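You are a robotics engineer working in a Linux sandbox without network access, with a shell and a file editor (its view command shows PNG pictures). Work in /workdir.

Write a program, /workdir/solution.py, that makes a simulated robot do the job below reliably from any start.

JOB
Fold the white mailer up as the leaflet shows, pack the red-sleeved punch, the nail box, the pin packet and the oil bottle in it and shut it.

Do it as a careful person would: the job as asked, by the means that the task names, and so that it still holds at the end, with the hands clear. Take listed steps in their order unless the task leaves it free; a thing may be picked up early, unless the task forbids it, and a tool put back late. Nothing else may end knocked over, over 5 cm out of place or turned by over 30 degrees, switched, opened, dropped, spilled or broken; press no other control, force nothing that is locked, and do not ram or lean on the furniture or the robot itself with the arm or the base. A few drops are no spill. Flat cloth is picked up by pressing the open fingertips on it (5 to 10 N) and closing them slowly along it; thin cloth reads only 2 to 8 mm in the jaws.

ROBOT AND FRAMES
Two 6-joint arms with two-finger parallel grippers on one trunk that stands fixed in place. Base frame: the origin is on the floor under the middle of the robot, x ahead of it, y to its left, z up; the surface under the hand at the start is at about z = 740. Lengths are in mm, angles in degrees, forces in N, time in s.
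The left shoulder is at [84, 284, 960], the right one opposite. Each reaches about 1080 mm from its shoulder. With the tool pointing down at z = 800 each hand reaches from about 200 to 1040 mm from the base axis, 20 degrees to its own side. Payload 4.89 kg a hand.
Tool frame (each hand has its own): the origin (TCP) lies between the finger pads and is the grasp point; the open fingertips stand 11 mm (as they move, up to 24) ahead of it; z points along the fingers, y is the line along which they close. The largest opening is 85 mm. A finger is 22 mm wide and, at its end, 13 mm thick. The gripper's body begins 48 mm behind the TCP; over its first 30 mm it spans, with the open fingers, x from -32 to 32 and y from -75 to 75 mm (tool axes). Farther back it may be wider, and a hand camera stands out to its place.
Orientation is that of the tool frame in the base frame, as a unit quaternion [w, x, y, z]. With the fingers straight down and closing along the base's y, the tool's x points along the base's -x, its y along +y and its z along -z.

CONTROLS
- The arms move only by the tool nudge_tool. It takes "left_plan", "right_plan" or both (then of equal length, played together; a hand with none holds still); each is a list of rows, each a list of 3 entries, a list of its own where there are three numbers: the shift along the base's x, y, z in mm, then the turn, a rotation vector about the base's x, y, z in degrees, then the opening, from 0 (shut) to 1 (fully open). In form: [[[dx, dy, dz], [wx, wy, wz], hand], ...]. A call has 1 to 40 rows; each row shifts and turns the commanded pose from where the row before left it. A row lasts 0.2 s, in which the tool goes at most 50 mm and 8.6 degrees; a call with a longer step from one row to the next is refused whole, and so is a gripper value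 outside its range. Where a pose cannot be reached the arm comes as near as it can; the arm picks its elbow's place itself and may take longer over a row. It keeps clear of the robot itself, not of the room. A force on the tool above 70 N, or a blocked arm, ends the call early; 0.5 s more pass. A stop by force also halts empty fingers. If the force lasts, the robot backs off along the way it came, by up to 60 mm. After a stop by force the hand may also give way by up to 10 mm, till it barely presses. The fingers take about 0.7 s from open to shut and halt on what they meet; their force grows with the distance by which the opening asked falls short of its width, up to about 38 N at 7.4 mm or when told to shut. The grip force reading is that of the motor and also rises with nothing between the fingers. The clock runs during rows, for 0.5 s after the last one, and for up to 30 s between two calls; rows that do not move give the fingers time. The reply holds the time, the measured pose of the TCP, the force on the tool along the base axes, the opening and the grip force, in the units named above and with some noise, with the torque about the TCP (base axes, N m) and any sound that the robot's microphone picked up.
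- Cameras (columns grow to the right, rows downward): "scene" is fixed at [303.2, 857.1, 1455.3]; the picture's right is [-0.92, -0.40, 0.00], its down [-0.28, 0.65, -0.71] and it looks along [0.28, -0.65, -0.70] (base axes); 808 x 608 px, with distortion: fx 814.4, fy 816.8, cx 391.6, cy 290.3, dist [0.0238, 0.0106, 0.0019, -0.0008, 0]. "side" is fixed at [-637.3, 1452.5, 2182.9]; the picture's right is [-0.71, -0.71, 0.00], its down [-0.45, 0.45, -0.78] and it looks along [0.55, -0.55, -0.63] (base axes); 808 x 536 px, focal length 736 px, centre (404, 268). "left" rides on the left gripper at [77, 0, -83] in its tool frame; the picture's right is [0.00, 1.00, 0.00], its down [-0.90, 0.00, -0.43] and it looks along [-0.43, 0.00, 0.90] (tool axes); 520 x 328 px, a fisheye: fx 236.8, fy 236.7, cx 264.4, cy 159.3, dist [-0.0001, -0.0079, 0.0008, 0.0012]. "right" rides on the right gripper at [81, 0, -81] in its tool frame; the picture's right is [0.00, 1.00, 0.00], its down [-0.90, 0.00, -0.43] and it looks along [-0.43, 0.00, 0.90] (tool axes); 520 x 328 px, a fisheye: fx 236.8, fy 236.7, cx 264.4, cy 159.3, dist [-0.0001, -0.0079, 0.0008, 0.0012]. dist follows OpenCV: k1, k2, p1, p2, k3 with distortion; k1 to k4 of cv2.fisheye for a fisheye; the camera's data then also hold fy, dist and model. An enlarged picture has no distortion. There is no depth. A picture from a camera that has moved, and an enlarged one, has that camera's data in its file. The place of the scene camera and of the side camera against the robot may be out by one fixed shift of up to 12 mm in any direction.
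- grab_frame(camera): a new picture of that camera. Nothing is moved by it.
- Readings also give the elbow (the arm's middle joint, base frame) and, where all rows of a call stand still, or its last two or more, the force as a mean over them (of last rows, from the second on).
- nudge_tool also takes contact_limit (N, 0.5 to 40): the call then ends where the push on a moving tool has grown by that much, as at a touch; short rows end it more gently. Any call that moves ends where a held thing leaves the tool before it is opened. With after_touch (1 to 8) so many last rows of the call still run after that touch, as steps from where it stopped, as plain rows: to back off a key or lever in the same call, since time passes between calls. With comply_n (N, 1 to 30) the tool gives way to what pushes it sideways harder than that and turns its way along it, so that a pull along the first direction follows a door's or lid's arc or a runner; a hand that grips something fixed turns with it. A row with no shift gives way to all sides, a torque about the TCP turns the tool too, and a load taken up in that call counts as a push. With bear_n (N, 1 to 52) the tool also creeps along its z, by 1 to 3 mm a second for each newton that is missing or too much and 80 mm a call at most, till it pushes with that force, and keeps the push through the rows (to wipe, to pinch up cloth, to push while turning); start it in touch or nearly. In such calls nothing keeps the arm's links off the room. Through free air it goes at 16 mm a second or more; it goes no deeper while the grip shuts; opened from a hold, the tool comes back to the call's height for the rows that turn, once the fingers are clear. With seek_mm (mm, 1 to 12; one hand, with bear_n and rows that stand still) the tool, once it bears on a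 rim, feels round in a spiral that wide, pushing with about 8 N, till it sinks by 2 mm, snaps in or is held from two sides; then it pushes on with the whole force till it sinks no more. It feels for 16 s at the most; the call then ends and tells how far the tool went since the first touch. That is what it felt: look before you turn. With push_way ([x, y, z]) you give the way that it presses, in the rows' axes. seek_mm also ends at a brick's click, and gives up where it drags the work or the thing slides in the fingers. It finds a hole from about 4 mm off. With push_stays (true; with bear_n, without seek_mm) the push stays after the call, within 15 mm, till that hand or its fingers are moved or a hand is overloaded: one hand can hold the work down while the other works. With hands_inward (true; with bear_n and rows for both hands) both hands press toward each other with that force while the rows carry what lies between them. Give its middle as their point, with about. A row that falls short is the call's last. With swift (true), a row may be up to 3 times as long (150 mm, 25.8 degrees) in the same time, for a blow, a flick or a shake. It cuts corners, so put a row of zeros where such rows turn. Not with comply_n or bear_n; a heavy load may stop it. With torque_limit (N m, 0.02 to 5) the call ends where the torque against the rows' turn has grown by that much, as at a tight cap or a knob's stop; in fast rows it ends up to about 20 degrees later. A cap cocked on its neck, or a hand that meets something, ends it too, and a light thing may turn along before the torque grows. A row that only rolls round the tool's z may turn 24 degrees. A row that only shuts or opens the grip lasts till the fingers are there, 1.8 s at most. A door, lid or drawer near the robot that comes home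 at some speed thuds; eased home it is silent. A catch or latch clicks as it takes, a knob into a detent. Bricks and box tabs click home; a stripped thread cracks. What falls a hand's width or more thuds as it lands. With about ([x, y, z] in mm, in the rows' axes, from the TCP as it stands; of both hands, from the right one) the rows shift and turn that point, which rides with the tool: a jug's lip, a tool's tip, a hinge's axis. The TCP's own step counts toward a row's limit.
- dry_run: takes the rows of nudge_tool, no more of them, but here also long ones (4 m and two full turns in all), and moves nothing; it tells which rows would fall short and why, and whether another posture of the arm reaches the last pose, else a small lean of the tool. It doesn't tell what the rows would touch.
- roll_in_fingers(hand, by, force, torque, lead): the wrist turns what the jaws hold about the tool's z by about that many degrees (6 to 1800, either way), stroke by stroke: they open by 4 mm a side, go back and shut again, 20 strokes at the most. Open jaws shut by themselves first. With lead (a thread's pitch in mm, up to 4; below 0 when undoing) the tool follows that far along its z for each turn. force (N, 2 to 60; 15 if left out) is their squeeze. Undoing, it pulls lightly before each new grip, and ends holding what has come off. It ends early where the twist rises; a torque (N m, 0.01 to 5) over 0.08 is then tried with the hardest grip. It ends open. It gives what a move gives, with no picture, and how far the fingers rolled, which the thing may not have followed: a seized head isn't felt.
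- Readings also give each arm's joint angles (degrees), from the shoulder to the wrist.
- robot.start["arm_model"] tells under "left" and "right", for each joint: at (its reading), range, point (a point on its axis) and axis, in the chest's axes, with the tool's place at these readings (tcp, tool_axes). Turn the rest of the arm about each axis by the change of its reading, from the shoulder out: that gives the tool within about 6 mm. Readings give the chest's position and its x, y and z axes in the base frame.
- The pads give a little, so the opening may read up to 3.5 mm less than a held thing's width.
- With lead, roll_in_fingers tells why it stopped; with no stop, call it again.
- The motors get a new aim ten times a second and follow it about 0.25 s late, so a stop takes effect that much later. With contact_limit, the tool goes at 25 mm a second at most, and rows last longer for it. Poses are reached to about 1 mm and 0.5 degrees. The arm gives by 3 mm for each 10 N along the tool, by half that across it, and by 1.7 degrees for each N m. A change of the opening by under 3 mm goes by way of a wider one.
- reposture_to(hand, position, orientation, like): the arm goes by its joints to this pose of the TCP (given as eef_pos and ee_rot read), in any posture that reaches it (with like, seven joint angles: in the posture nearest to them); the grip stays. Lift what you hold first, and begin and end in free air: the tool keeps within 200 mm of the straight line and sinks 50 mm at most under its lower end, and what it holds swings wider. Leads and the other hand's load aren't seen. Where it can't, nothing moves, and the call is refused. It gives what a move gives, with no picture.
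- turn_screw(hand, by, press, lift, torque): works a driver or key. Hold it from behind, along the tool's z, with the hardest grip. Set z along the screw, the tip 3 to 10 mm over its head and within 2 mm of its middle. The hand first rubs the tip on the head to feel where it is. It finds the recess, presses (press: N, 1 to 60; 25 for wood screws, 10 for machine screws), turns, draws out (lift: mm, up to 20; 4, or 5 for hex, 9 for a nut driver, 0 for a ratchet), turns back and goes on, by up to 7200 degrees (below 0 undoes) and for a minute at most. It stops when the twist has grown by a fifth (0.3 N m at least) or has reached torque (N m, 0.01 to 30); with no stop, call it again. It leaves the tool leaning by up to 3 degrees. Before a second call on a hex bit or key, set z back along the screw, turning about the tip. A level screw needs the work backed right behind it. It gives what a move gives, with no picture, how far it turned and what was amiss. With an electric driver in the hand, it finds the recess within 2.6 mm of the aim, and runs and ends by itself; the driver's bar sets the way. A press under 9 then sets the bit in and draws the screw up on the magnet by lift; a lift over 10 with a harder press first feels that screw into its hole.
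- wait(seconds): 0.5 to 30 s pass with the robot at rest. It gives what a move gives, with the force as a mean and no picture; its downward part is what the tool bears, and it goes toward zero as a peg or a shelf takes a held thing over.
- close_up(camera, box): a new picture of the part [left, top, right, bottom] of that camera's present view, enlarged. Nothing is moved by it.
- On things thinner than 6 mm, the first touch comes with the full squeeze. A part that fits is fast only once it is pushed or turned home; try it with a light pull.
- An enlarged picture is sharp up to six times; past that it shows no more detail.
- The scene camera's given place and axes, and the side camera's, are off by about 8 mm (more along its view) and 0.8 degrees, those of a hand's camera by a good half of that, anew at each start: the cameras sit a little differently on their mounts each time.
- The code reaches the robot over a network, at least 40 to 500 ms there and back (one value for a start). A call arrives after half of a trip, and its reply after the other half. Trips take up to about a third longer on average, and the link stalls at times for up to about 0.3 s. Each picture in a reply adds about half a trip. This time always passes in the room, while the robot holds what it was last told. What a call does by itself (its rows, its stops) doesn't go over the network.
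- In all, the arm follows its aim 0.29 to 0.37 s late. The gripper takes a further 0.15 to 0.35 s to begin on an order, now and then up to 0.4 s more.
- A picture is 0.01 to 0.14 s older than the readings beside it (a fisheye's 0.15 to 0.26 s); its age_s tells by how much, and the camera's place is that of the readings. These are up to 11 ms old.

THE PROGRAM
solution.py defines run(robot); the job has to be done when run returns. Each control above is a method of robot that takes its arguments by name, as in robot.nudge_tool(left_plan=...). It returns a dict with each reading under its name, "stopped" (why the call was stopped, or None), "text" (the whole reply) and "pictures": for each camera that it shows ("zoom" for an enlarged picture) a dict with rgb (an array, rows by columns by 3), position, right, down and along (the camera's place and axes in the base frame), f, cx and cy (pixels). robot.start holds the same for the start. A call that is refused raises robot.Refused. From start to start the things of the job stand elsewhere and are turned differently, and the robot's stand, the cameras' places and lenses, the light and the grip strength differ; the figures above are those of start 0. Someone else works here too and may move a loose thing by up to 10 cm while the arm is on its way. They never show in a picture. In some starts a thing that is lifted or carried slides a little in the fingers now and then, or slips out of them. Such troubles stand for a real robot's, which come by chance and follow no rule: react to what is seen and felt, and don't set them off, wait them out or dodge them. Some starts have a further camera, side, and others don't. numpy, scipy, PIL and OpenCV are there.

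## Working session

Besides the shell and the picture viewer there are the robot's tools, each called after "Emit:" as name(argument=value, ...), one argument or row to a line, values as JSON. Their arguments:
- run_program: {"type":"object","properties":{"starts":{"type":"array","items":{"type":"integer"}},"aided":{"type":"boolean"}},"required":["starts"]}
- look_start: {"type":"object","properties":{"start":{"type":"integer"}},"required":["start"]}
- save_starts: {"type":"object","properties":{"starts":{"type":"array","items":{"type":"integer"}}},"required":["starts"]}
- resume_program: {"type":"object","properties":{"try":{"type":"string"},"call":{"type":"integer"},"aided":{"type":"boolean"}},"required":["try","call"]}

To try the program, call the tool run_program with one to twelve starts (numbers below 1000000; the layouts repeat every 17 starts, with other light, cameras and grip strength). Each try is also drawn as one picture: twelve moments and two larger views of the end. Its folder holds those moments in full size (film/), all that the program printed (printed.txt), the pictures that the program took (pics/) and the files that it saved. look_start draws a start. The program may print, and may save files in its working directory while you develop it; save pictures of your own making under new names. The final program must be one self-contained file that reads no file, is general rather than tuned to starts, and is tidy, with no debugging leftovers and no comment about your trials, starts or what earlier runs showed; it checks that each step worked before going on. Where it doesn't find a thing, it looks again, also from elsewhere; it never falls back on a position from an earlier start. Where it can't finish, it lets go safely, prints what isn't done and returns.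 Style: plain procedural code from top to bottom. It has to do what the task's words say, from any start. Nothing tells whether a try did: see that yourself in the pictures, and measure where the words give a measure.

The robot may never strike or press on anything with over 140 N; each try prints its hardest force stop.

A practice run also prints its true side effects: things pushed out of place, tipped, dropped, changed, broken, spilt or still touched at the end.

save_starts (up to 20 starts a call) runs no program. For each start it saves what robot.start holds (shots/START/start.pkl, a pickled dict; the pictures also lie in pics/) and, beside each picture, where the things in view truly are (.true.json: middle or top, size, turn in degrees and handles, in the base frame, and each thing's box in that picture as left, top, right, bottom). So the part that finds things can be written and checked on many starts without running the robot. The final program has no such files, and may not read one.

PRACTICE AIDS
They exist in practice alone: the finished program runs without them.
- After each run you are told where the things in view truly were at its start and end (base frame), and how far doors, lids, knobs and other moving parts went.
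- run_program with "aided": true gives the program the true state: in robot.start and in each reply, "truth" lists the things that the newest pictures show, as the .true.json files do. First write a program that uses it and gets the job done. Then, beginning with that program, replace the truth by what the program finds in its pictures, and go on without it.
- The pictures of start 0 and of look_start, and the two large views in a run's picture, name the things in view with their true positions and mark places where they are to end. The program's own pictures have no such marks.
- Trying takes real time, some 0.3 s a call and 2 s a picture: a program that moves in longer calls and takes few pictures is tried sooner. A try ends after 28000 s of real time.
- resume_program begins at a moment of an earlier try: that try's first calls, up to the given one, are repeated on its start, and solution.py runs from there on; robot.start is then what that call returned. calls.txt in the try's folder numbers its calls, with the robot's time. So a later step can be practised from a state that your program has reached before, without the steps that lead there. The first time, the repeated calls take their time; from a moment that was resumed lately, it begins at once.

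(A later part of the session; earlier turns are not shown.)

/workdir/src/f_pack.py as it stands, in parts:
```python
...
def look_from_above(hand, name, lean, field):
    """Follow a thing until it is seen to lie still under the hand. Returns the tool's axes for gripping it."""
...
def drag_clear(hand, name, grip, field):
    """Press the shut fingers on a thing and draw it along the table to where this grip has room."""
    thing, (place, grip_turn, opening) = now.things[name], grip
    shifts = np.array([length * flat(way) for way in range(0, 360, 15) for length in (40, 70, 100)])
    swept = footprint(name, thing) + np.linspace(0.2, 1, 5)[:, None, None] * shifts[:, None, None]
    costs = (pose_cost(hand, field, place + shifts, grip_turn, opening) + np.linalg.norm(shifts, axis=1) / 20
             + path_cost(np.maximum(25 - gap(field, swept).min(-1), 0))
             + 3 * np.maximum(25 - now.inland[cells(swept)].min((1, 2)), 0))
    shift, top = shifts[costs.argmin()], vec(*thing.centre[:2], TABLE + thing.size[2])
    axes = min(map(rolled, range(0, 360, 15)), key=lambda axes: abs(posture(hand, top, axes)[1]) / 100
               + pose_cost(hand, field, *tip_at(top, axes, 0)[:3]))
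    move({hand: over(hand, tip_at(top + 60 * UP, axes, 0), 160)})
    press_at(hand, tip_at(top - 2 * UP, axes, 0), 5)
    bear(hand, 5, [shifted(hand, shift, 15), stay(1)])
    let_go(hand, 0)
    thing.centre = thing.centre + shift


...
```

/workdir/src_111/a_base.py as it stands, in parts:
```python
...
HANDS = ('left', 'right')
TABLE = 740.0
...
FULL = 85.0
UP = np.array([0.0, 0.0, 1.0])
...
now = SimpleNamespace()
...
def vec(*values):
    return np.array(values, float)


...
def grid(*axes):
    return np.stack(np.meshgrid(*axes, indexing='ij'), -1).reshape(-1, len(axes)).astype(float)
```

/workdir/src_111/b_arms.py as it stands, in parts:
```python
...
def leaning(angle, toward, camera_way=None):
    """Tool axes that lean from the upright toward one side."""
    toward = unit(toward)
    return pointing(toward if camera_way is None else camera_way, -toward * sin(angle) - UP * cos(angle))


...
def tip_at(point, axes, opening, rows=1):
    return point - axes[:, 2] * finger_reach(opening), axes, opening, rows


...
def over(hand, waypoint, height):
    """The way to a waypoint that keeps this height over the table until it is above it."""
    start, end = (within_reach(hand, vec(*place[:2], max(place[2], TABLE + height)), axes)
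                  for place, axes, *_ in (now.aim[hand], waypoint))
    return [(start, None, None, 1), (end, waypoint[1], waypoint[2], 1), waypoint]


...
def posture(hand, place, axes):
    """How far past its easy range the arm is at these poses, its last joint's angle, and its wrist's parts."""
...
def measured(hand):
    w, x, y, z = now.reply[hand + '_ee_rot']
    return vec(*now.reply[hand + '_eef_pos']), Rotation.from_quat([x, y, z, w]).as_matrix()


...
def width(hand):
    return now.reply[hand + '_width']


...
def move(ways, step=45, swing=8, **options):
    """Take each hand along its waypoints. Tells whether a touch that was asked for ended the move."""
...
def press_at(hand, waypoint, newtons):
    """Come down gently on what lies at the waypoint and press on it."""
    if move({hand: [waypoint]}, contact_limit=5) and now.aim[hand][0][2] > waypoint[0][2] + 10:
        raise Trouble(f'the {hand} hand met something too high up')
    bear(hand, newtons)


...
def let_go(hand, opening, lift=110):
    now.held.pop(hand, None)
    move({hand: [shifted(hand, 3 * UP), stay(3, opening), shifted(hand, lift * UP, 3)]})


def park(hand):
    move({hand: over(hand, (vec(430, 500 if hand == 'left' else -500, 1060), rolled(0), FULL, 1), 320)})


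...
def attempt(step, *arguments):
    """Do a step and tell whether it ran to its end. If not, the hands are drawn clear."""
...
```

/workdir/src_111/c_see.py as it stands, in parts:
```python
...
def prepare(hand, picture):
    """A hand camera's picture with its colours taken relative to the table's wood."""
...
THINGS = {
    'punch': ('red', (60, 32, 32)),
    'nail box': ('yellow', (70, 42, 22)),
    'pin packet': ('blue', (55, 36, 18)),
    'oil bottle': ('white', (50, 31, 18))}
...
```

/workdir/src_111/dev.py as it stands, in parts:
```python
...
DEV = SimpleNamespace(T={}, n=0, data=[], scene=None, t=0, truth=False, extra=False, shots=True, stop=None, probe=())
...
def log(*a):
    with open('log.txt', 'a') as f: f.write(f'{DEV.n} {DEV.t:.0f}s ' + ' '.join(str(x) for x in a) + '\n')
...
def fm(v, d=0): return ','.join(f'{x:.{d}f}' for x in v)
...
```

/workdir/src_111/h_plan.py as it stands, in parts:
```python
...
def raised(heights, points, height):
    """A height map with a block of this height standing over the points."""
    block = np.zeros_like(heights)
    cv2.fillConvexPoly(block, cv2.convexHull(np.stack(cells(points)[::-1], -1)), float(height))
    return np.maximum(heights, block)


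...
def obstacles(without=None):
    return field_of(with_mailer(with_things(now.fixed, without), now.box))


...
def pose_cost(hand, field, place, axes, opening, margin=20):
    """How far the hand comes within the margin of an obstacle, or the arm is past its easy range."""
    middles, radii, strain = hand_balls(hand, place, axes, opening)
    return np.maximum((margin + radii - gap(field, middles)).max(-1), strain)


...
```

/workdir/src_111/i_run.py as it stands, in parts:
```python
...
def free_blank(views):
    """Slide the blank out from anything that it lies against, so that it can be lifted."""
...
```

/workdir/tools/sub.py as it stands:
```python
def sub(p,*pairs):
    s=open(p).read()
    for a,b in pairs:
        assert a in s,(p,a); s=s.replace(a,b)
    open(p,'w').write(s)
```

View /workdir/v/s.png

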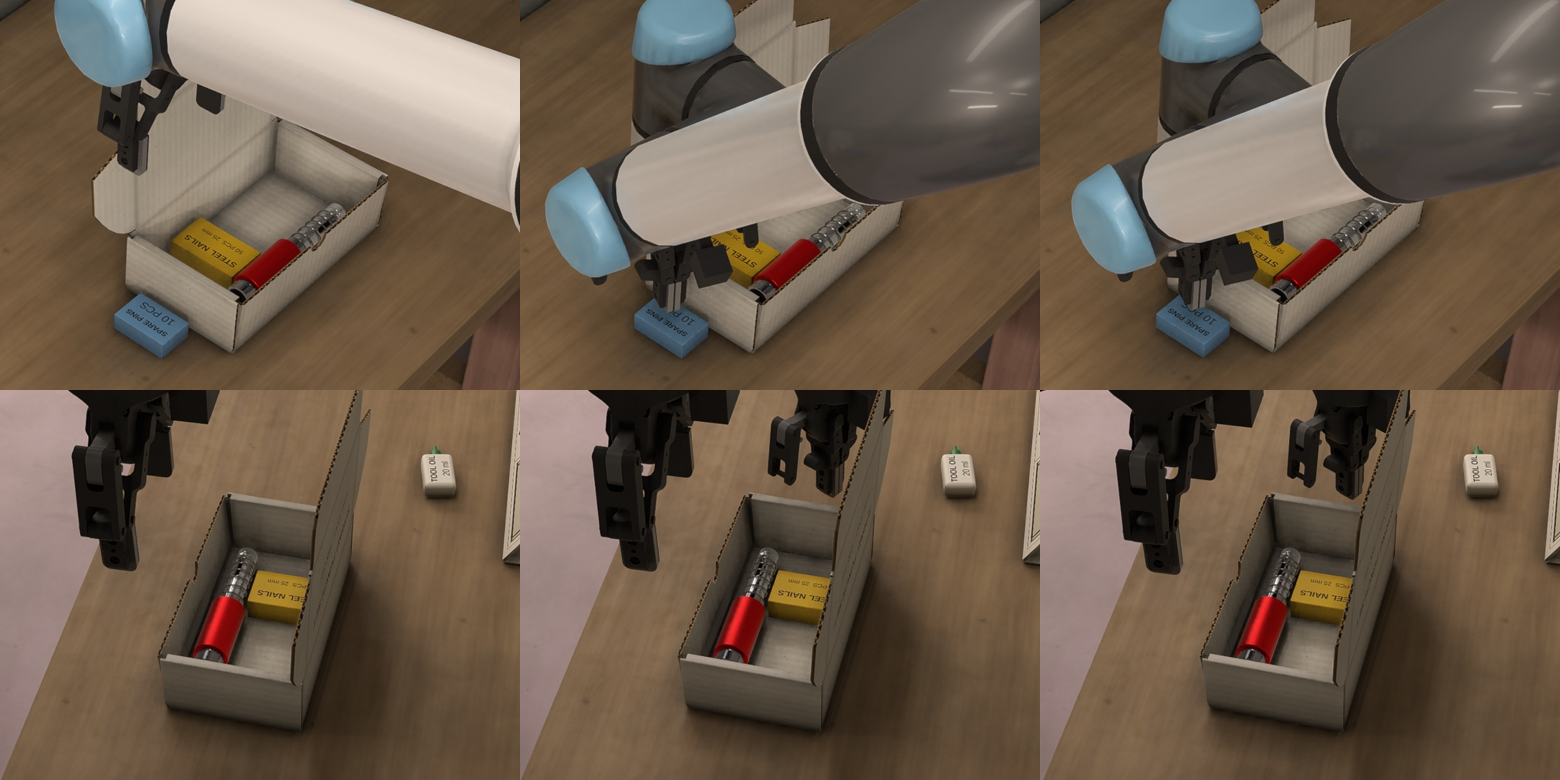

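```bash
cd /workdir; cat > /tmp/p.py <<'E'
exec(open('tools/sub.py').read())
sub('src/f_pack.py',
('''    shift, top = shifts[costs.argmin()], vec(*thing.centre[:2], TABLE + thing.size[2])
    axes = min(map(rolled, range(0, 360, 15)), key=lambda axes: abs(posture(hand, top, axes)[1]) / 100
               + pose_cost(hand, field, *tip_at(top, axes, 0)[:3]))
    move({hand: over(hand, tip_at(top + 60 * UP, axes, 0), 160)})
    press_at(hand, tip_at(top - 2 * UP, axes, 0), 5)
''','''    shift = shifts[costs.argmin()]
    top = vec(*thing.centre[:2], TABLE + thing.size[2]) - 11 * leaning(25, shift)[:, 0]
    axes = min((leaning(25, shift, s * shift) for s in (1, -1)),
               key=lambda axes: pose_cost(hand, field, *tip_at(top, axes, 0)[:3], 0) * 10
               + abs(posture(hand, top, axes)[1]) / 100)
    move({hand: over(hand, tip_at(top - 60 * axes[:, 2], axes, 0), 160) + [tip_at(top + 20 * UP, axes, 0, 3)]})
    press_at(hand, tip_at(top - 2 * UP, axes, 0), 5)
'''),
('''    """Press the shut fingers on a thing and draw it along the table to where this grip has room."""''',
'''    """Press the shut fingers on a thing, leaning the way it is to go, and draw it to where this grip has room."""'''))
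sub('src/f_pack.py',('''               key=lambda axes: pose_cost(hand, field, *tip_at(top, axes, 0)[:3], 0) * 10
               + abs(posture(hand, top, axes)[1]) / 100)
''','''               key=lambda axes: pose_cost(hand, field, *tip_at(top, axes, 0)[:3]) + abs(posture(hand, top, axes)[1]) / 20)
'''))
E
python3 /tmp/p.py; sed -i 's|               key=lambda axes: pose_cost(hand, field, \*tip_at(top, axes, 0)\[:3\]) + abs(posture(hand, top, axes)\[1\]) / 20)|               key=lambda axes: pose_cost(hand, field, top, axes, 0) + abs(posture(hand, top, axes)[1]) / 100)|' src/f_pack.py; awk 'length>120' src/f_pack.py; sed -n 278,282p runs/113_start935/calls.txt
python3 tools/res.py 113_start935 272 "x" >/dev/null; python3 tools/res.py 113_start935 280 "look_at_mailer()
now.things['pin packet'].centre = vec(602,162,749)
real_pack('pin packet')
attempt(near_wall, 'oil bottle', -126, 25, now.axes[:, 1])
real_pack('oil bottle')"
sed -i 's/^@hook(.pack.)$/real_pack = pack\n&/' e/hem.py; ./mk2 src/dev.py e/hem.py e/opt.py
```

```text
278 810.5 s grab_frame
279 810.8 s grab_frame
280 811.5 s close_up
281 814.4 s nudge_tool
282 814.6 s grab_frame
state of call 279 [36, 46, 64, 78, 90, 102, 117, 128, 143, 158, 180, 200, 211, 225, 244, 260, 279, 289, 298, 307, 330, 360, 369, 382]
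2001 solution.py
```

Emit:
resume_program(
  try="113_start935",
  call=280,
  aided=true,
)

```text
start 935: the program ran to its end; ended at 955 s after 15 calls; force stops 1, the hardest at 76 N; side effects: none; picture: runs/114_start935/film.png
truly, at the start (base frame, mm): white mailer middle [538.0, 71.0, 741.0], turned -113.0 degrees; red-sleeved punch middle [611.0, -285.0, 762.0], turned 160.0 degrees; white mailer inside top [542.0, 69.0, 743.0], turned -113.0 degrees; nail box middle [792.0, 189.0, 751.0], turned 33.0 degrees; pin packet middle [483.0, 318.0, 749.0], turned -45.0 degrees; oil bottle middle [539.0, 434.0, 749.0], turned -44.0 degrees; leaflet middle [796.0, 475.0, 873.0], turned -84.0 degrees; white mailer right back ear middle [568.0, -84.0, 741.0], turned to 0.0 degrees (shut 90.0, open 0.0); white mailer right wall top middle [471.0, -88.0, 741.0], turned to 0.0 degrees (shut 90.0, open 0.0); white mailer right outer wall middle [484.0, -57.0, 741.0], turned to -0.0 degrees (shut 90.0, open 0.0); white mailer right inner wall middle [458.0, -119.0, 741.0], turned to 0.0 degrees (shut 90.0, open 0.0); white mailer right lid wing middle [656.0, -109.0, 741.0], turned to 0.0 degrees (shut 90.0, open 0.0); white mailer back wall middle [621.0, 36.0, 741.0], turned to -0.0 degrees (shut 90.0, open 0.0); white mailer right front ear middle [406.0, -16.0, 741.0], turned to -0.0 degrees (shut 90.0, open 0.0); punch rest middle [610.0, -286.0, 745.0], turned 160.0 degrees; white mailer lid middle [702.0, 2.0, 741.0], turned to -0.0 degrees (shut 90.0, open 0.0)
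truly, at the end (base frame, mm): white mailer middle [600.0, -21.0, 741.0], turned -63.0 degrees; red-sleeved punch middle [559.0, -6.0, 758.0], turned -84.0 degrees; white mailer inside top [603.0, -19.0, 743.0], turned -63.0 degrees; nail box middle [601.0, 61.0, 766.0], turned 7.0 degrees; pin packet middle [483.0, 318.0, 749.0], turned -45.0 degrees; oil bottle middle [520.0, 458.0, 749.0], turned 91.0 degrees; white mailer right inner wall middle [665.0, -151.0, 829.0], turned to -27.0 degrees (shut 90.0, open 0.0); white mailer right wall top middle [655.0, -133.0, 804.0], turned to 0.1 degrees (shut 90.0, open 0.0); white mailer left inner wall middle [514.0, 151.0, 781.0], turned to 20.0 degrees (shut 90.0, open 0.0); white mailer right front ear middle [581.0, -169.0, 766.0], turned to 42.6 degrees (shut 90.0, open 0.0); white mailer right outer wall middle [651.0, -125.0, 771.0], turned to 75.2 degrees (shut 90.0, open 0.0); white mailer left back ear middle [629.0, 115.0, 769.0], turned to 82.1 degrees (shut 90.0, open 0.0); white mailer left wall top middle [523.0, 132.0, 755.0], turned to 22.6 degrees (shut 90.0, open 0.0); white mailer front wall middle [520.0, -61.0, 749.0], turned to 13.6 degrees (shut 90.0, open 0.0); white mailer left outer wall middle [538.0, 103.0, 747.0], turned to 10.7 degrees (shut 90.0, open 0.0); white mailer right back ear middle [729.0, -85.0, 767.0], turned to 68.3 degrees (shut 90.0, open 0.0)
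truly, parts that move: white mailer right back ear turns from 90 (shut) to 0 (open) degrees: 0 at the start, 0 to 0 on the way, 0 at the end; white mailer right wall top turns from 90 (shut) to 0 (open) degrees: 0 at the start, 0 to 0 on the way, -0 at the end; white mailer right outer wall turns from 90 (shut) to 0 (open) degrees: -0 at the start, -0 to -0 on the way, 0 at the end; white mailer right inner wall turns from 90 (shut) to 0 (open) degrees: 0 at the start, 0 to 0 on the way, -0 at the end; white mailer right lid wing turns from 90 (shut) to 0 (open) degrees: 0 at the start, 0 to 0 on the way, 0 at the end; white mailer back wall turns from 90 (shut) to 0 (open) degrees: -0 at the start, -0 to -0 on the way, 0 at the end; white mailer right front ear turns from 90 (shut) to 0 (open) degrees: -0 at the start, -0 to -0 on the way, 0 at the end; white mailer lid turns from 90 (shut) to 0 (open) degrees: -0 at the start, -0 to -0 on the way, -0 at the end
STOP the mailer was not seen clearly
```

```bash
cd /workdir; cat > e/opt.py <<'E'
def real_run(robot):
    vars(now).update(robot=robot, reply=robot.start, held={}, clicks=0, rehearsal=None, wood={}, calibrated=False,
                     mount={hand: np.zeros(6) for hand in HANDS}, side=1, things={}, leaflet_home=None)
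    now.aim = {hand: (*measured(hand), min(FULL, width(hand))) for hand in HANDS}
    free_blank([prepare(hand, robot.start['pictures'][hand]) for hand in HANDS])
    park('right')
    for name in list(THINGS)[1:]:
        axes = look_from_above('left', name, 18, obstacles(without=name)); t = now.things[name]
        side = np.cross(UP, t.way); side *= -np.sign(side[1])
        wall = t.centre + grid((-60, 60), (t.size[1] / 2 + 4, t.size[1] / 2 + 12)) @ np.stack([t.way, side])
        kept = now.fixed; now.fixed = raised(now.fixed, wall, 62)
        log('before', name, fm(DEV.T[name]['centre']), DEV.T[name]['yaw'], 'wall toward', fm(side, 1))
        attempt(pick, 'left', name, 18)
        log('held', name, width('left'), fm(DEV.T[name]['centre']), DEV.T[name]['yaw'], DEV.T[name]['tilt'])
        let_go('left', FULL); now.fixed = kept
E
./mk2 src/dev.py e/hem.py e/opt.py
```

```text
2009 solution.py
```

Emit:
run_program(
  starts=[943,944],
  aided=true,
)

```text
start 943: the program ran to its end; ended at 218 s after 86 calls; force stops 0; side effects: none; picture: runs/115_start943/film.png
truly, at the start (base frame, mm): white mailer middle [770.0, -105.0, 742.0], turned -43.0 degrees; red-sleeved punch middle [691.0, -367.0, 762.0], turned -76.0 degrees; white mailer inside top [773.0, -102.0, 743.0], turned -43.0 degrees; nail box middle [575.0, 331.0, 751.0], turned 53.0 degrees; pin packet middle [575.0, 185.0, 749.0], turned 125.0 degrees; oil bottle middle [680.0, 143.0, 749.0], turned -89.0 degrees; white mailer left inner wall middle [620.0, 37.0, 742.0], turned to -0.0 degrees (shut 90.0, open 0.0); white mailer left wall top middle [644.0, 14.0, 742.0], turned to -0.0 degrees (shut 90.0, open 0.0); white mailer left back ear middle [735.0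, 49.0, 743.0], turned to 0.0 degrees (shut 90.0, open 0.0); punch rest middle [692.0, -367.0, 745.0], turned -76.0 degrees; white mailer left lid wing middle [806.0, 107.0, 744.0], turned to 0.0 degrees (shut 90.0, open 0.0); white mailer left outer wall middle [669.0, -9.0, 742.0], turned to -0.0 degrees (shut 90.0, open 0.0); white mailer front wall middle [709.0, -170.0, 742.0], turned to 0.0 degrees (shut 90.0, open 0.0); white mailer right front ear middle [805.0, -259.0, 742.0], turned to 0.0 degrees (shut 90.0, open 0.0); white mailer right outer wall middle [871.0, -200.0, 742.0], turned to 0.0 degrees (shut 90.0, open 0.0); white mailer left front ear middle [614.0, -79.0, 742.0], turned to -0.0 degrees (shut 90.0, open 0.0)
truly, at the end (base frame, mm): white mailer middle [782.0, -156.0, 742.0], turned -43.0 degrees; red-sleeved punch middle [691.0, -367.0, 762.0], turned -76.0 degrees; white mailer inside top [785.0, -153.0, 743.0], turned -43.0 degrees; nail box middle [576.0, 430.0, 751.0], turned 53.0 degrees; pin packet middle [644.0, 255.0, 749.0], turned 125.0 degrees; oil bottle middle [776.0, 167.0, 749.0], turned -88.0 degrees; white mailer left lid wing middle [818.0, 55.0, 742.0], turned to 0.3 degrees (shut 90.0, open 0.0); white mailer left back ear middle [748.0, -2.0, 742.0], turned to 0.0 degrees (shut 90.0, open 0.0); leaflet middle [961.0, 353.0, 873.0], turned -90.0 degrees; white mailer tuck flap middle [962.0, 34.0, 741.0], turned to 0.0 degrees (shut 90.0, open 0.0); white mailer left inner wall middle [633.0, -15.0, 742.0], turned to 0.1 degrees (shut 90.0, open 0.0); white mailer lid middle [904.0, -27.0, 741.0], turned to 0.2 degrees (shut 90.0, open 0.0); white mailer left wall top middle [657.0, -38.0, 742.0], turned to 0.1 degrees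 (shut 90.0, open 0.0); white mailer left outer wall middle [681.0, -61.0, 742.0], turned to 0.2 degrees (shut 90.0, open 0.0); white mailer back wall middle [844.0, -91.0, 742.0], turned to -0.3 degrees (shut 90.0, open 0.0); white mailer left front ear middle [627.0, -130.0, 742.0], turned to 0.1 degrees (shut 90.0, open 0.0)
truly, parts that move: white mailer left inner wall turns from 90 (shut) to 0 (open) degrees: -0 at the start, -0 to -0 on the way, -0 at the end; white mailer left wall top turns from 90 (shut) to 0 (open) degrees: -0 at the start, -0 to -0 on the way, -0 at the end; white mailer left back ear turns from 90 (shut) to 0 (open) degrees: 0 at the start, 0 to 0 on the way, 0 at the end; white mailer left lid wing turns from 90 (shut) to 0 (open) degrees: 0 at the start, 0 to 0 on the way, 0 at the end; white mailer left outer wall turns from 90 (shut) to 0 (open) degrees: -0 at the start, -0 to -0 on the way, -0 at the end; white mailer front wall turns from 90 (shut) to 0 (open) degrees: 0 at the start, 0 to 0 on the way, 0 at the end; white mailer right front ear turns from 90 (shut) to 0 (open) degrees: 0 at the start, 0 to 0 on the way, 0 at the end; white mailer right outer wall turns from 90 (shut) to 0 (open) degrees: 0 at the start, 0 to 0 on the way, 0 at the end

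start 944: the program ran to its end; ended at 143 s after 61 calls; force stops 0; side effects: none; picture: runs/115_start944/film.png
truly, at the start (base frame, mm): white mailer middle [771.0, -9.0, 741.0], turned 92.0 degrees; red-sleeved punch middle [738.0, -389.0, 762.0], turned 136.0 degrees; white mailer inside top [767.0, -9.0, 743.0], turned 92.0 degrees; nail box middle [563.0, 348.0, 751.0], turned 82.0 degrees; pin packet middle [558.0, 196.0, 749.0], turned -115.0 degrees; oil bottle middle [663.0, 365.0, 749.0], turned -120.0 degrees; white mailer left back ear middle [687.0, -143.0, 741.0], turned to 0.0 degrees (shut 90.0, open 0.0); white mailer left wall top middle [777.0, -182.0, 741.0], turned to 0.0 degrees (shut 90.0, open 0.0); white mailer left inner wall middle [778.0, -215.0, 741.0], turned to 0.0 degrees (shut 90.0, open 0.0); white mailer left outer wall middle [776.0, -148.0, 741.0], turned to -0.0 degrees (shut 90.0, open 0.0); white mailer left lid wing middle [597.0, -135.0, 741.0], turned to 0.0 degrees (shut 90.0, open 0.0); white mailer back wall middle [681.0, -12.0, 741.0], turned to -0.0 degrees (shut 90.0, open 0.0); white mailer left front ear middle [864.0, -137.0, 741.0], turned to -0.0 degrees (shut 90.0, open 0.0); punch rest middle [737.0, -390.0, 745.0], turned 136.0 degrees; white mailer lid middle [593.0, -15.0, 741.0], turned to -0.0 degrees (shut 90.0, open 0.0); white mailer right inner wall middle [763.0, 197.0, 741.0], turned to 0.0 degrees (shut 90.0, open 0.0)
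truly, at the end (base frame, mm): white mailer middle [771.0, -9.0, 741.0], turned 92.0 degrees; red-sleeved punch middle [738.0, -389.0, 762.0], turned 136.0 degrees; white mailer inside top [767.0, -9.0, 743.0], turned 92.0 degrees; nail box middle [503.0, 384.0, 751.0], turned 81.0 degrees; pin packet middle [508.0, 281.0, 749.0], turned -115.0 degrees; oil bottle middle [593.0, 435.0, 749.0], turned -121.0 degrees; grooved chrome ferrule middle [601.0, 737.0, 770.0], turned -90.0 degrees; anodised grip sleeve middle [535.0, 734.0, 770.0], turned -90.0 degrees; white mailer right inner wall middle [763.0, 197.0, 741.0], turned to 0.0 degrees (shut 90.0, open 0.0); blacked spacer tube middle [667.0, 740.0, 770.0], turned -90.0 degrees; leaflet middle [933.0, 441.0, 873.0], turned -90.0 degrees; white mailer right wall top middle [764.0, 164.0, 741.0], turned to 0.0 degrees (shut 90.0, open 0.0); white mailer right back ear middle [678.0, 119.0, 741.0], turned to 0.0 degrees (shut 90.0, open 0.0); white mailer right lid wing middle [588.0, 104.0, 741.0], turned to 0.0 degrees (shut 90.0, open 0.0); white mailer right outer wall middle [766.0, 130.0, 741.0], turned to -0.0 degrees (shut 90.0, open 0.0); blacked spacer tube middle [597.0, 810.0, 770.0], turned -90.0 degrees
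truly, parts that move: white mailer left back ear turns from 90 (shut) to 0 (open) degrees: 0 at the start, 0 to 0 on the way, 0 at the end; white mailer left wall top turns from 90 (shut) to 0 (open) degrees: 0 at the start, 0 to 0 on the way, 0 at the end; white mailer left inner wall turns from 90 (shut) to 0 (open) degrees: 0 at the start, 0 to 0 on the way, 0 at the end; white mailer left outer wall turns from 90 (shut) to 0 (open) degrees: -0 at the start, -0 to -0 on the way, -0 at the end; white mailer left lid wing turns from 90 (shut) to 0 (open) degrees: 0 at the start, 0 to 0 on the way, 0 at the end; white mailer back wall turns from 90 (shut) to 0 (open) degrees: -0 at the start, -0 to -0 on the way, -0 at the end; white mailer left front ear turns from 90 (shut) to 0 (open) degrees: -0 at the start, -0 to -0 on the way, -0 at the end; white mailer lid turns from 90 (shut) to 0 (open) degrees: -0 at the start, -0 to -0 on the way, -0 at the end
```

```bash
cd /workdir; for d in runs/115*; do echo == $d; grep -E "before|held|PRINT|drag|spot|Error|\* " $d/log.txt | cut -c1-150; done
```

```text
== runs/115_start943
43 96s   spot nail box 578,333 m2.7 h22 err 3.7,-1.1 0
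43 96s before nail box 575,331,751 53.0 wall toward 0.8,-0.6,-0.0
45 104s   spot nail box 573,329 m1.8 h22 err -2.4,0.2 0
47 114s    * press_at:275<drag_clear:1131 row 1 (left hand): the force on the tool changed by as much as was as
50 122s drag nail box -485,209,10 -> -554,282,10
52 131s   spot nail box 573,427 m2.0 h22 err -3.1,-0.2 0
55 137s held nail box 41.8 576,430,753 53.0 0
58 145s   spot pin packet 576,184 m1.9 h18 err -1.1,-0.0 0
58 145s before pin packet 575,185,749 125.0 wall toward -0.8,-0.6,0.0
60 149s   spot pin packet 576,184 m1.9 h18 err -1.5,-0.7 0
62 156s    * press_at:275<drag_clear:1131 row 1 (left hand): the force on the tool changed by as much as was as
65 164s drag pin packet -383,106,8 -> -380,206,8
67 170s   spot pin packet 645,253 m1.7 h18 err -0.9,1.8 0
70 177s held pin packet 35.8 644,254,751 125.0 0
73 184s   spot oil bottle 679,150 m2.7 h18 err 3.0,-0.8 1
73 184s before oil bottle 680,143,749 -89.0 wall toward -1.0,-0.0,0.0
75 187s   spot oil bottle 680,152 m2.7 h18 err 1.2,-0.2 1
80 203s drag oil bottle -286,154,8 -> -234,239,8
82 208s   spot oil bottle 776,177 m2.9 h18 err 0.1,-0.2 1
85 215s held oil bottle 31.8 776,167,750 -88.0 0
== runs/115_start944
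18 33s   spot nail box 563,354 m2.6 h22 err 5.5,0.9 0
18 33s before nail box 563,348,751 82.0 wall toward 1.0,-0.1,-0.0
20 36s   spot nail box 563,352 m2.4 h22 err 4.0,0.5 -1
25 51s drag nail box 369,194,11 -> 406,254,12
27 56s   spot nail box 502,379 m1.6 h22 err -4.3,0.5 -1
30 63s held nail box 42.2 503,384,754 81.0 0
33 73s   spot pin packet 559,199 m3.1 h18 err -3.5,-0.6 179
33 73s before pin packet 558,196,749 -115.0 wall toward 0.9,-0.4,-0.0
35 76s   spot pin packet 559,199 m2.8 h18 err -3.2,-0.8 -180
40 91s drag pin packet 216,204,9 -> 304,251,10
42 97s   spot pin packet 510,285 m2.6 h18 err -3.0,-0.7 -180
45 103s held pin packet 36.0 508,281,751 -115.0 0
48 110s   spot oil bottle 669,376 m3.4 h18 err -3.0,-0.4 1
48 110s before oil bottle 663,365,749 -120.0 wall toward 0.9,-0.5,0.0
50 113s   spot oil bottle 669,375 m3.5 h18 err -1.8,-0.3 -1
52 120s    * press_at:275<drag_clear:1131 row 1 (left hand): the force on the tool changed by as much as was as
55 128s drag oil bottle 388,88,9 -> 462,156,9
57 134s   spot oil bottle 598,447 m3.3 h18 err -2.7,-1.2 -1
60 140s held oil bottle 32.2 592,436,751 -121.0 0
```

```bash
cd /workdir; ./mk2; grep -c -E "DEV|truth" solution.py; awk 'length>120' solution.py; python3 -m pyflakes solution.py 2>&1 | head; cp -r src src_116; cp solution.py /tmp/solution_116.py; sed -n '/^def drag_clear/,/^def carry_thing/p' solution.py
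```

```text
1825 solution.py
0
python3.13: No module named pyflakes
def drag_clear(hand, name, grip, field):
    """Press the shut fingers on a thing, leaning the way it is to go, and draw it to where this grip has room."""
    thing, (place, grip_turn, opening) = now.things[name], grip
    shifts = np.array([length * flat(way) for way in range(0, 360, 15) for length in (40, 70, 100)])
    swept = footprint(name, thing) + np.linspace(0.2, 1, 5)[:, None, None] * shifts[:, None, None]
    costs = (pose_cost(hand, field, place + shifts, grip_turn, opening) + np.linalg.norm(shifts, axis=1) / 20
             + path_cost(np.maximum(25 - gap(field, swept).min(-1), 0))
             + 3 * np.maximum(25 - now.inland[cells(swept)].min((1, 2)), 0))
    shift = shifts[costs.argmin()]
    top = vec(*thing.centre[:2], TABLE + thing.size[2]) - 11 * leaning(25, shift)[:, 0]
    axes = min((leaning(25, shift, s * shift) for s in (1, -1)),
               key=lambda axes: pose_cost(hand, field, top, axes, 0) + abs(posture(hand, top, axes)[1]) / 100)
    move({hand: over(hand, tip_at(top - 60 * axes[:, 2], axes, 0), 160) + [tip_at(top + 20 * UP, axes, 0, 3)]})
    press_at(hand, tip_at(top - 2 * UP, axes, 0), 5)
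    bear(hand, 5, [shifted(hand, shift, 15), stay(1)])
    let_go(hand, 0)
    thing.centre = thing.centre + shift


def pick(hand, name, lean):
    """Grip a thing; a small one that is hemmed in is first drawn clear. Tells if it points to the camera's side."""
    field = obstacles(without=name)
    for drags_left in (2, 1, 0):
        axes = look_from_above(hand, name, lean, field)
        thing = now.things[name]
        point, across = grip_point(name, thing), thing.size[1]
        grip = tip_at(point, axes, across + 24)[:3]
        if name == 'punch' or not drags_left or pose_cost(hand, field, *grip, 0) < 4:
            break
        drag_clear(hand, name, grip, field)
    move({hand: [tip_at(point + (thing.size[2] + 12) * UP, axes, across + 24, 3)]})
    feel_along(hand, [tip_at(point, axes, across + 24)], 8)
    move({hand: [tip_at(point, axes, across - 2, 3), stay(3, 0), stay(1)]})
    check_hold(hand, across - 7, across + 4, f'the {name}')
    return np.sign(thing.way @ axes[:, 0])


def carry_thing(hand, name, goal):
```

Emit:
run_program(
  starts=[88,89,90,91,92,93,94,95,96,97,98,99],
)

```text
start 88: the program ran to its end; ended at 858 s after 270 calls; force stops 0; side effects: none; picture: runs/116_start88/film.png
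truly, at the start (base frame, mm): white mailer middle [609.0, -106.0, 741.0], turned 57.0 degrees; red-sleeved punch middle [500.0, -408.0, 762.0], turned 121.0 degrees; white mailer inside top [606.0, -104.0, 743.0], turned 57.0 degrees; nail box middle [612.0, 369.0, 751.0], turned -141.0 degrees; pin packet middle [507.0, 263.0, 749.0], turned -53.0 degrees; oil bottle middle [622.0, 265.0, 749.0], turned -92.0 degrees; white mailer left outer wall middle [534.0, -223.0, 741.0], turned to -0.0 degrees (shut 90.0, open 0.0); white mailer left back ear middle [464.0, -168.0, 741.0], turned to 0.0 degrees (shut 90.0, open 0.0); white mailer back wall middle [534.0, -57.0, 741.0], turned to -0.0 degrees (shut 90.0, open 0.0); white mailer left wall top middle [516.0, -251.0, 741.0], turned to 0.0 degrees (shut 90.0, open 0.0); white mailer left front ear middle [612.0, -264.0, 741.0], turned to -0.0 degrees (shut 90.0, open 0.0); white mailer left inner wall middle [498.0, -279.0, 741.0], turned to 0.0 degrees (shut 90.0, open 0.0); white mailer front wall middle [684.0, -154.0, 741.0], turned to 0.0 degrees (shut 90.0, open 0.0); white mailer left lid wing middle [395.0, -110.0, 741.0], turned to 0.0 degrees (shut 90.0, open 0.0); white mailer lid middle [460.0, -10.0, 741.0], turned to -0.0 degrees (shut 90.0, open 0.0); white mailer right back ear middle [606.0, 52.0, 741.0], turned to 0.0 degrees (shut 90.0, open 0.0)
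truly, at the end (base frame, mm): white mailer middle [597.0, 30.0, 741.0], turned -92.0 degrees; red-sleeved punch middle [561.0, 25.0, 759.0], turned -91.0 degrees; white mailer inside top [601.0, 29.0, 743.0], turned -92.0 degrees; nail box middle [617.0, 94.0, 754.0], turned 177.0 degrees; pin packet middle [620.0, 44.0, 752.0], turned -5.0 degrees; oil bottle middle [613.0, -12.0, 752.0], turned -2.0 degrees; white mailer left wall top middle [602.0, 135.0, 802.0], turned to 94.3 degrees (shut 90.0, open 0.0); white mailer right wall top middle [593.0, -75.0, 802.0], turned to 94.5 degrees (shut 90.0, open 0.0); white mailer left front ear middle [566.0, 136.0, 773.0], turned to 89.5 degrees (shut 90.0, open 0.0); white mailer left lid wing middle [602.0, 127.0, 778.0], turned to 88.5 degrees (shut 90.0, open 0.0); white mailer right lid wing middle [593.0, -68.0, 778.0], turned to 88.3 degrees (shut 90.0, open 0.0); white mailer right front ear middle [558.0, -74.0, 773.0], turned to 89.5 degrees (shut 90.0, open 0.0); white mailer left outer wall middle [602.0, 138.0, 772.0], turned to 89.6 degrees (shut 90.0, open 0.0); white mailer right outer wall middle [593.0, -79.0, 772.0], turned to 89.6 degrees (shut 90.0, open 0.0); white mailer left inner wall middle [601.0, 131.0, 772.0], turned to 85.5 degrees (shut 90.0, open 0.0); white mailer right inner wall middle [593.0, -72.0, 772.0], turned to 85.4 degrees (shut 90.0, open 0.0)
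truly, parts that move: white mailer left outer wall turns from 90 (shut) to 0 (open) degrees: -0 at the start, -0 to -0 on the way, -0 at the end; white mailer left back ear turns from 90 (shut) to 0 (open) degrees: 0 at the start, 0 to 0 on the way, 0 at the end; white mailer back wall turns from 90 (shut) to 0 (open) degrees: -0 at the start, -0 to -0 on the way, 0 at the end; white mailer left wall top turns from 90 (shut) to 0 (open) degrees: 0 at the start, 0 to 0 on the way, 0 at the end; white mailer left front ear turns from 90 (shut) to 0 (open) degrees: -0 at the start, -0 to -0 on the way, -0 at the end; white mailer left inner wall turns from 90 (shut) to 0 (open) degrees: 0 at the start, 0 to 0 on the way, 0 at the end; white mailer front wall turns from 90 (shut) to 0 (open) degrees: 0 at the start, 0 to 0 on the way, 0 at the end; white mailer left lid wing turns from 90 (shut) to 0 (open) degrees: 0 at the start, 0 to 0 on the way, 0 at the end
The mailer is folded, packed and shut.

start 89: the program ran to its end; ended at 822 s after 277 calls; force stops 0; side effects: none; picture: runs/116_start89/film.png
truly, at the start (base frame, mm): white mailer middle [575.0, -139.0, 741.0], turned -85.0 degrees; red-sleeved punch middle [576.0, -459.0, 762.0], turned -48.0 degrees; white mailer inside top [579.0, -139.0, 743.0], turned -85.0 degrees; nail box middle [560.0, 331.0, 751.0], turned -100.0 degrees; pin packet middle [723.0, 122.0, 749.0], turned 125.0 degrees; oil bottle middle [718.0, 273.0, 749.0], turned 101.0 degrees; white mailer left inner wall middle [559.0, 66.0, 741.0], turned to 0.0 degrees (shut 90.0, open 0.0); white mailer left wall top middle [562.0, 33.0, 741.0], turned to 0.0 degrees (shut 90.0, open 0.0); leaflet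 middle [887.0, 364.0, 873.0], turned -89.0 degrees; white mailer left back ear middle [653.0, -1.0, 741.0], turned to 0.0 degrees (shut 90.0, open 0.0); white mailer left outer wall middle [564.0, -1.0, 741.0], turned to -0.0 degrees (shut 90.0, open 0.0); white mailer right inner wall middle [591.0, -345.0, 741.0], turned to 0.0 degrees (shut 90.0, open 0.0); white mailer right wall top middle [589.0, -311.0, 741.0], turned to 0.0 degrees (shut 90.0, open 0.0); white mailer left lid wing middle [744.0, -6.0, 741.0], turned to 0.0 degrees (shut 90.0, open 0.0); punch rest middle [577.0, -458.0, 745.0], turned -48.0 degrees; white mailer right back ear middle [673.0, -263.0, 741.0], turned to 0.0 degrees (shut 90.0, open 0.0)
truly, at the end (base frame, mm): white mailer middle [589.0, 19.0, 741.0], turned -93.0 degrees; red-sleeved punch middle [550.0, 24.0, 758.0], turned 87.0 degrees; white mailer inside top [593.0, 19.0, 743.0], turned -93.0 degrees; nail box middle [606.0, 84.0, 754.0], turned 177.0 degrees; pin packet middle [608.0, 34.0, 752.0], turned 178.0 degrees; oil bottle middle [599.0, -21.0, 752.0], turned 178.0 degrees; white mailer left wall top middle [594.0, 125.0, 802.0], turned to 91.2 degrees (shut 90.0, open 0.0); white mailer right wall top middle [584.0, -86.0, 802.0], turned to 93.4 degrees (shut 90.0, open 0.0); white mailer left front ear middle [559.0, 126.0, 773.0], turned to 89.5 degrees (shut 90.0, open 0.0); white mailer left lid wing middle [594.0, 117.0, 778.0], turned to 89.0 degrees (shut 90.0, open 0.0); white mailer right lid wing middle [584.0, -78.0, 778.0], turned to 89.0 degrees (shut 90.0, open 0.0); white mailer right front ear middle [549.0, -84.0, 773.0], turned to 89.5 degrees (shut 90.0, open 0.0); white mailer left outer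 wall middle [594.0, 128.0, 772.0], turned to 89.5 degrees (shut 90.0, open 0.0); white mailer right outer wall middle [584.0, -89.0, 772.0], turned to 89.6 degrees (shut 90.0, open 0.0); white mailer left inner wall middle [594.0, 121.0, 772.0], turned to 88.1 degrees (shut 90.0, open 0.0); white mailer right inner wall middle [584.0, -82.0, 772.0], turned to 85.9 degrees (shut 90.0, open 0.0)
truly, parts that move: white mailer left inner wall turns from 90 (shut) to 0 (open) degrees: 0 at the start, 0 to 0 on the way, 0 at the end; white mailer left wall top turns from 90 (shut) to 0 (open) degrees: 0 at the start, 0 to 0 on the way, 0 at the end; white mailer left back ear turns from 90 (shut) to 0 (open) degrees: 0 at the start, 0 to 0 on the way, 0 at the end; white mailer left outer wall turns from 90 (shut) to 0 (open) degrees: -0 at the start, -0 to -0 on the way, -0 at the end; white mailer right inner wall turns from 90 (shut) to 0 (open) degrees: 0 at the start, 0 to 0 on the way, 0 at the end; white mailer right wall top turns from 90 (shut) to 0 (open) degrees: 0 at the start, 0 to 0 on the way, 0 at the end; white mailer left lid wing turns from 90 (shut) to 0 (open) degrees: 0 at the start, 0 to 0 on the way, 0 at the end; white mailer right back ear turns from 90 (shut) to 0 (open) degrees: 0 at the start, 0 to 0 on the way, 0 at the end
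fetch: the left hand missed the nail box
The mailer is folded, packed and shut.

start 90: the program ran to its end; ended at 875 s after 269 calls; force stops 0; side effects: none; picture: runs/116_start90/film.png
truly, at the start (base frame, mm): white mailer middle [765.0, -58.0, 741.0], turned 18.0 degrees; red-sleeved punch middle [647.0, -373.0, 762.0], turned -21.0 degrees; white mailer inside top [764.0, -54.0, 743.0], turned 18.0 degrees; nail box middle [509.0, 237.0, 751.0], turned 95.0 degrees; pin packet middle [745.0, 347.0, 749.0], turned -129.0 degrees; oil bottle middle [661.0, 384.0, 749.0], turned 90.0 degrees; white mailer tuck flap middle [682.0, 190.0, 741.0], turned to -0.0 degrees (shut 90.0, open 0.0); white mailer left inner wall middle [569.0, -123.0, 741.0], turned to 0.0 degrees (shut 90.0, open 0.0); white mailer left wall top middle [601.0, -113.0, 741.0], turned to 0.0 degrees (shut 90.0, open 0.0); leaflet middle [929.0, 444.0, 873.0], turned -86.0 degrees; white mailer left outer wall middle [633.0, -102.0, 741.0], turned to -0.0 degrees (shut 90.0, open 0.0); white mailer left front ear middle [668.0, -183.0, 741.0], turned to -0.0 degrees (shut 90.0, open 0.0); white mailer left back ear middle [613.0, -16.0, 741.0], turned to 0.0 degrees (shut 90.0, open 0.0); white mailer lid middle [709.0, 110.0, 741.0], turned to -0.0 degrees (shut 90.0, open 0.0); white mailer left lid wing middle [595.0, 73.0, 741.0], turned to 0.0 degrees (shut 90.0, open 0.0); white mailer right lid wing middle [822.0, 149.0, 741.0], turned to 0.0 degrees (shut 90.0, open 0.0)
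truly, at the end (base frame, mm): white mailer middle [594.0, 29.0, 741.0], turned -92.0 degrees; red-sleeved punch middle [555.0, 33.0, 758.0], turned 88.0 degrees; white mailer inside top [598.0, 29.0, 743.0], turned -92.0 degrees; nail box middle [609.0, 95.0, 754.0], turned 178.0 degrees; pin packet middle [612.0, 42.0, 752.0], turned 175.0 degrees; oil bottle middle [605.0, -13.0, 752.0], turned -2.0 degrees; white mailer left wall top middle [598.0, 134.0, 802.0], turned to 91.0 degrees (shut 90.0, open 0.0); white mailer right wall top middle [591.0, -76.0, 802.0], turned to 92.7 degrees (shut 90.0, open 0.0); white mailer left front ear middle [563.0, 135.0, 773.0], turned to 89.5 degrees (shut 90.0, open 0.0); white mailer left lid wing middle [598.0, 126.0, 778.0], turned to 89.0 degrees (shut 90.0, open 0.0); white mailer right front ear middle [556.0, -75.0, 773.0], turned to 89.5 degrees (shut 90.0, open 0.0); white mailer right lid wing middle [592.0, -69.0, 778.0], turned to 89.0 degrees (shut 90.0, open 0.0); white mailer left outer wall middle [598.0, 137.0, 772.0], turned to 89.5 degrees (shut 90.0, open 0.0); white mailer right outer wall middle [591.0, -80.0, 772.0], turned to 89.6 degrees (shut 90.0, open 0.0); white mailer left inner wall middle [598.0, 130.0, 772.0], turned to 88.3 degrees (shut 90.0, open 0.0); white mailer right inner wall middle [591.0, -73.0, 772.0], turned to 86.6 degrees (shut 90.0, open 0.0)
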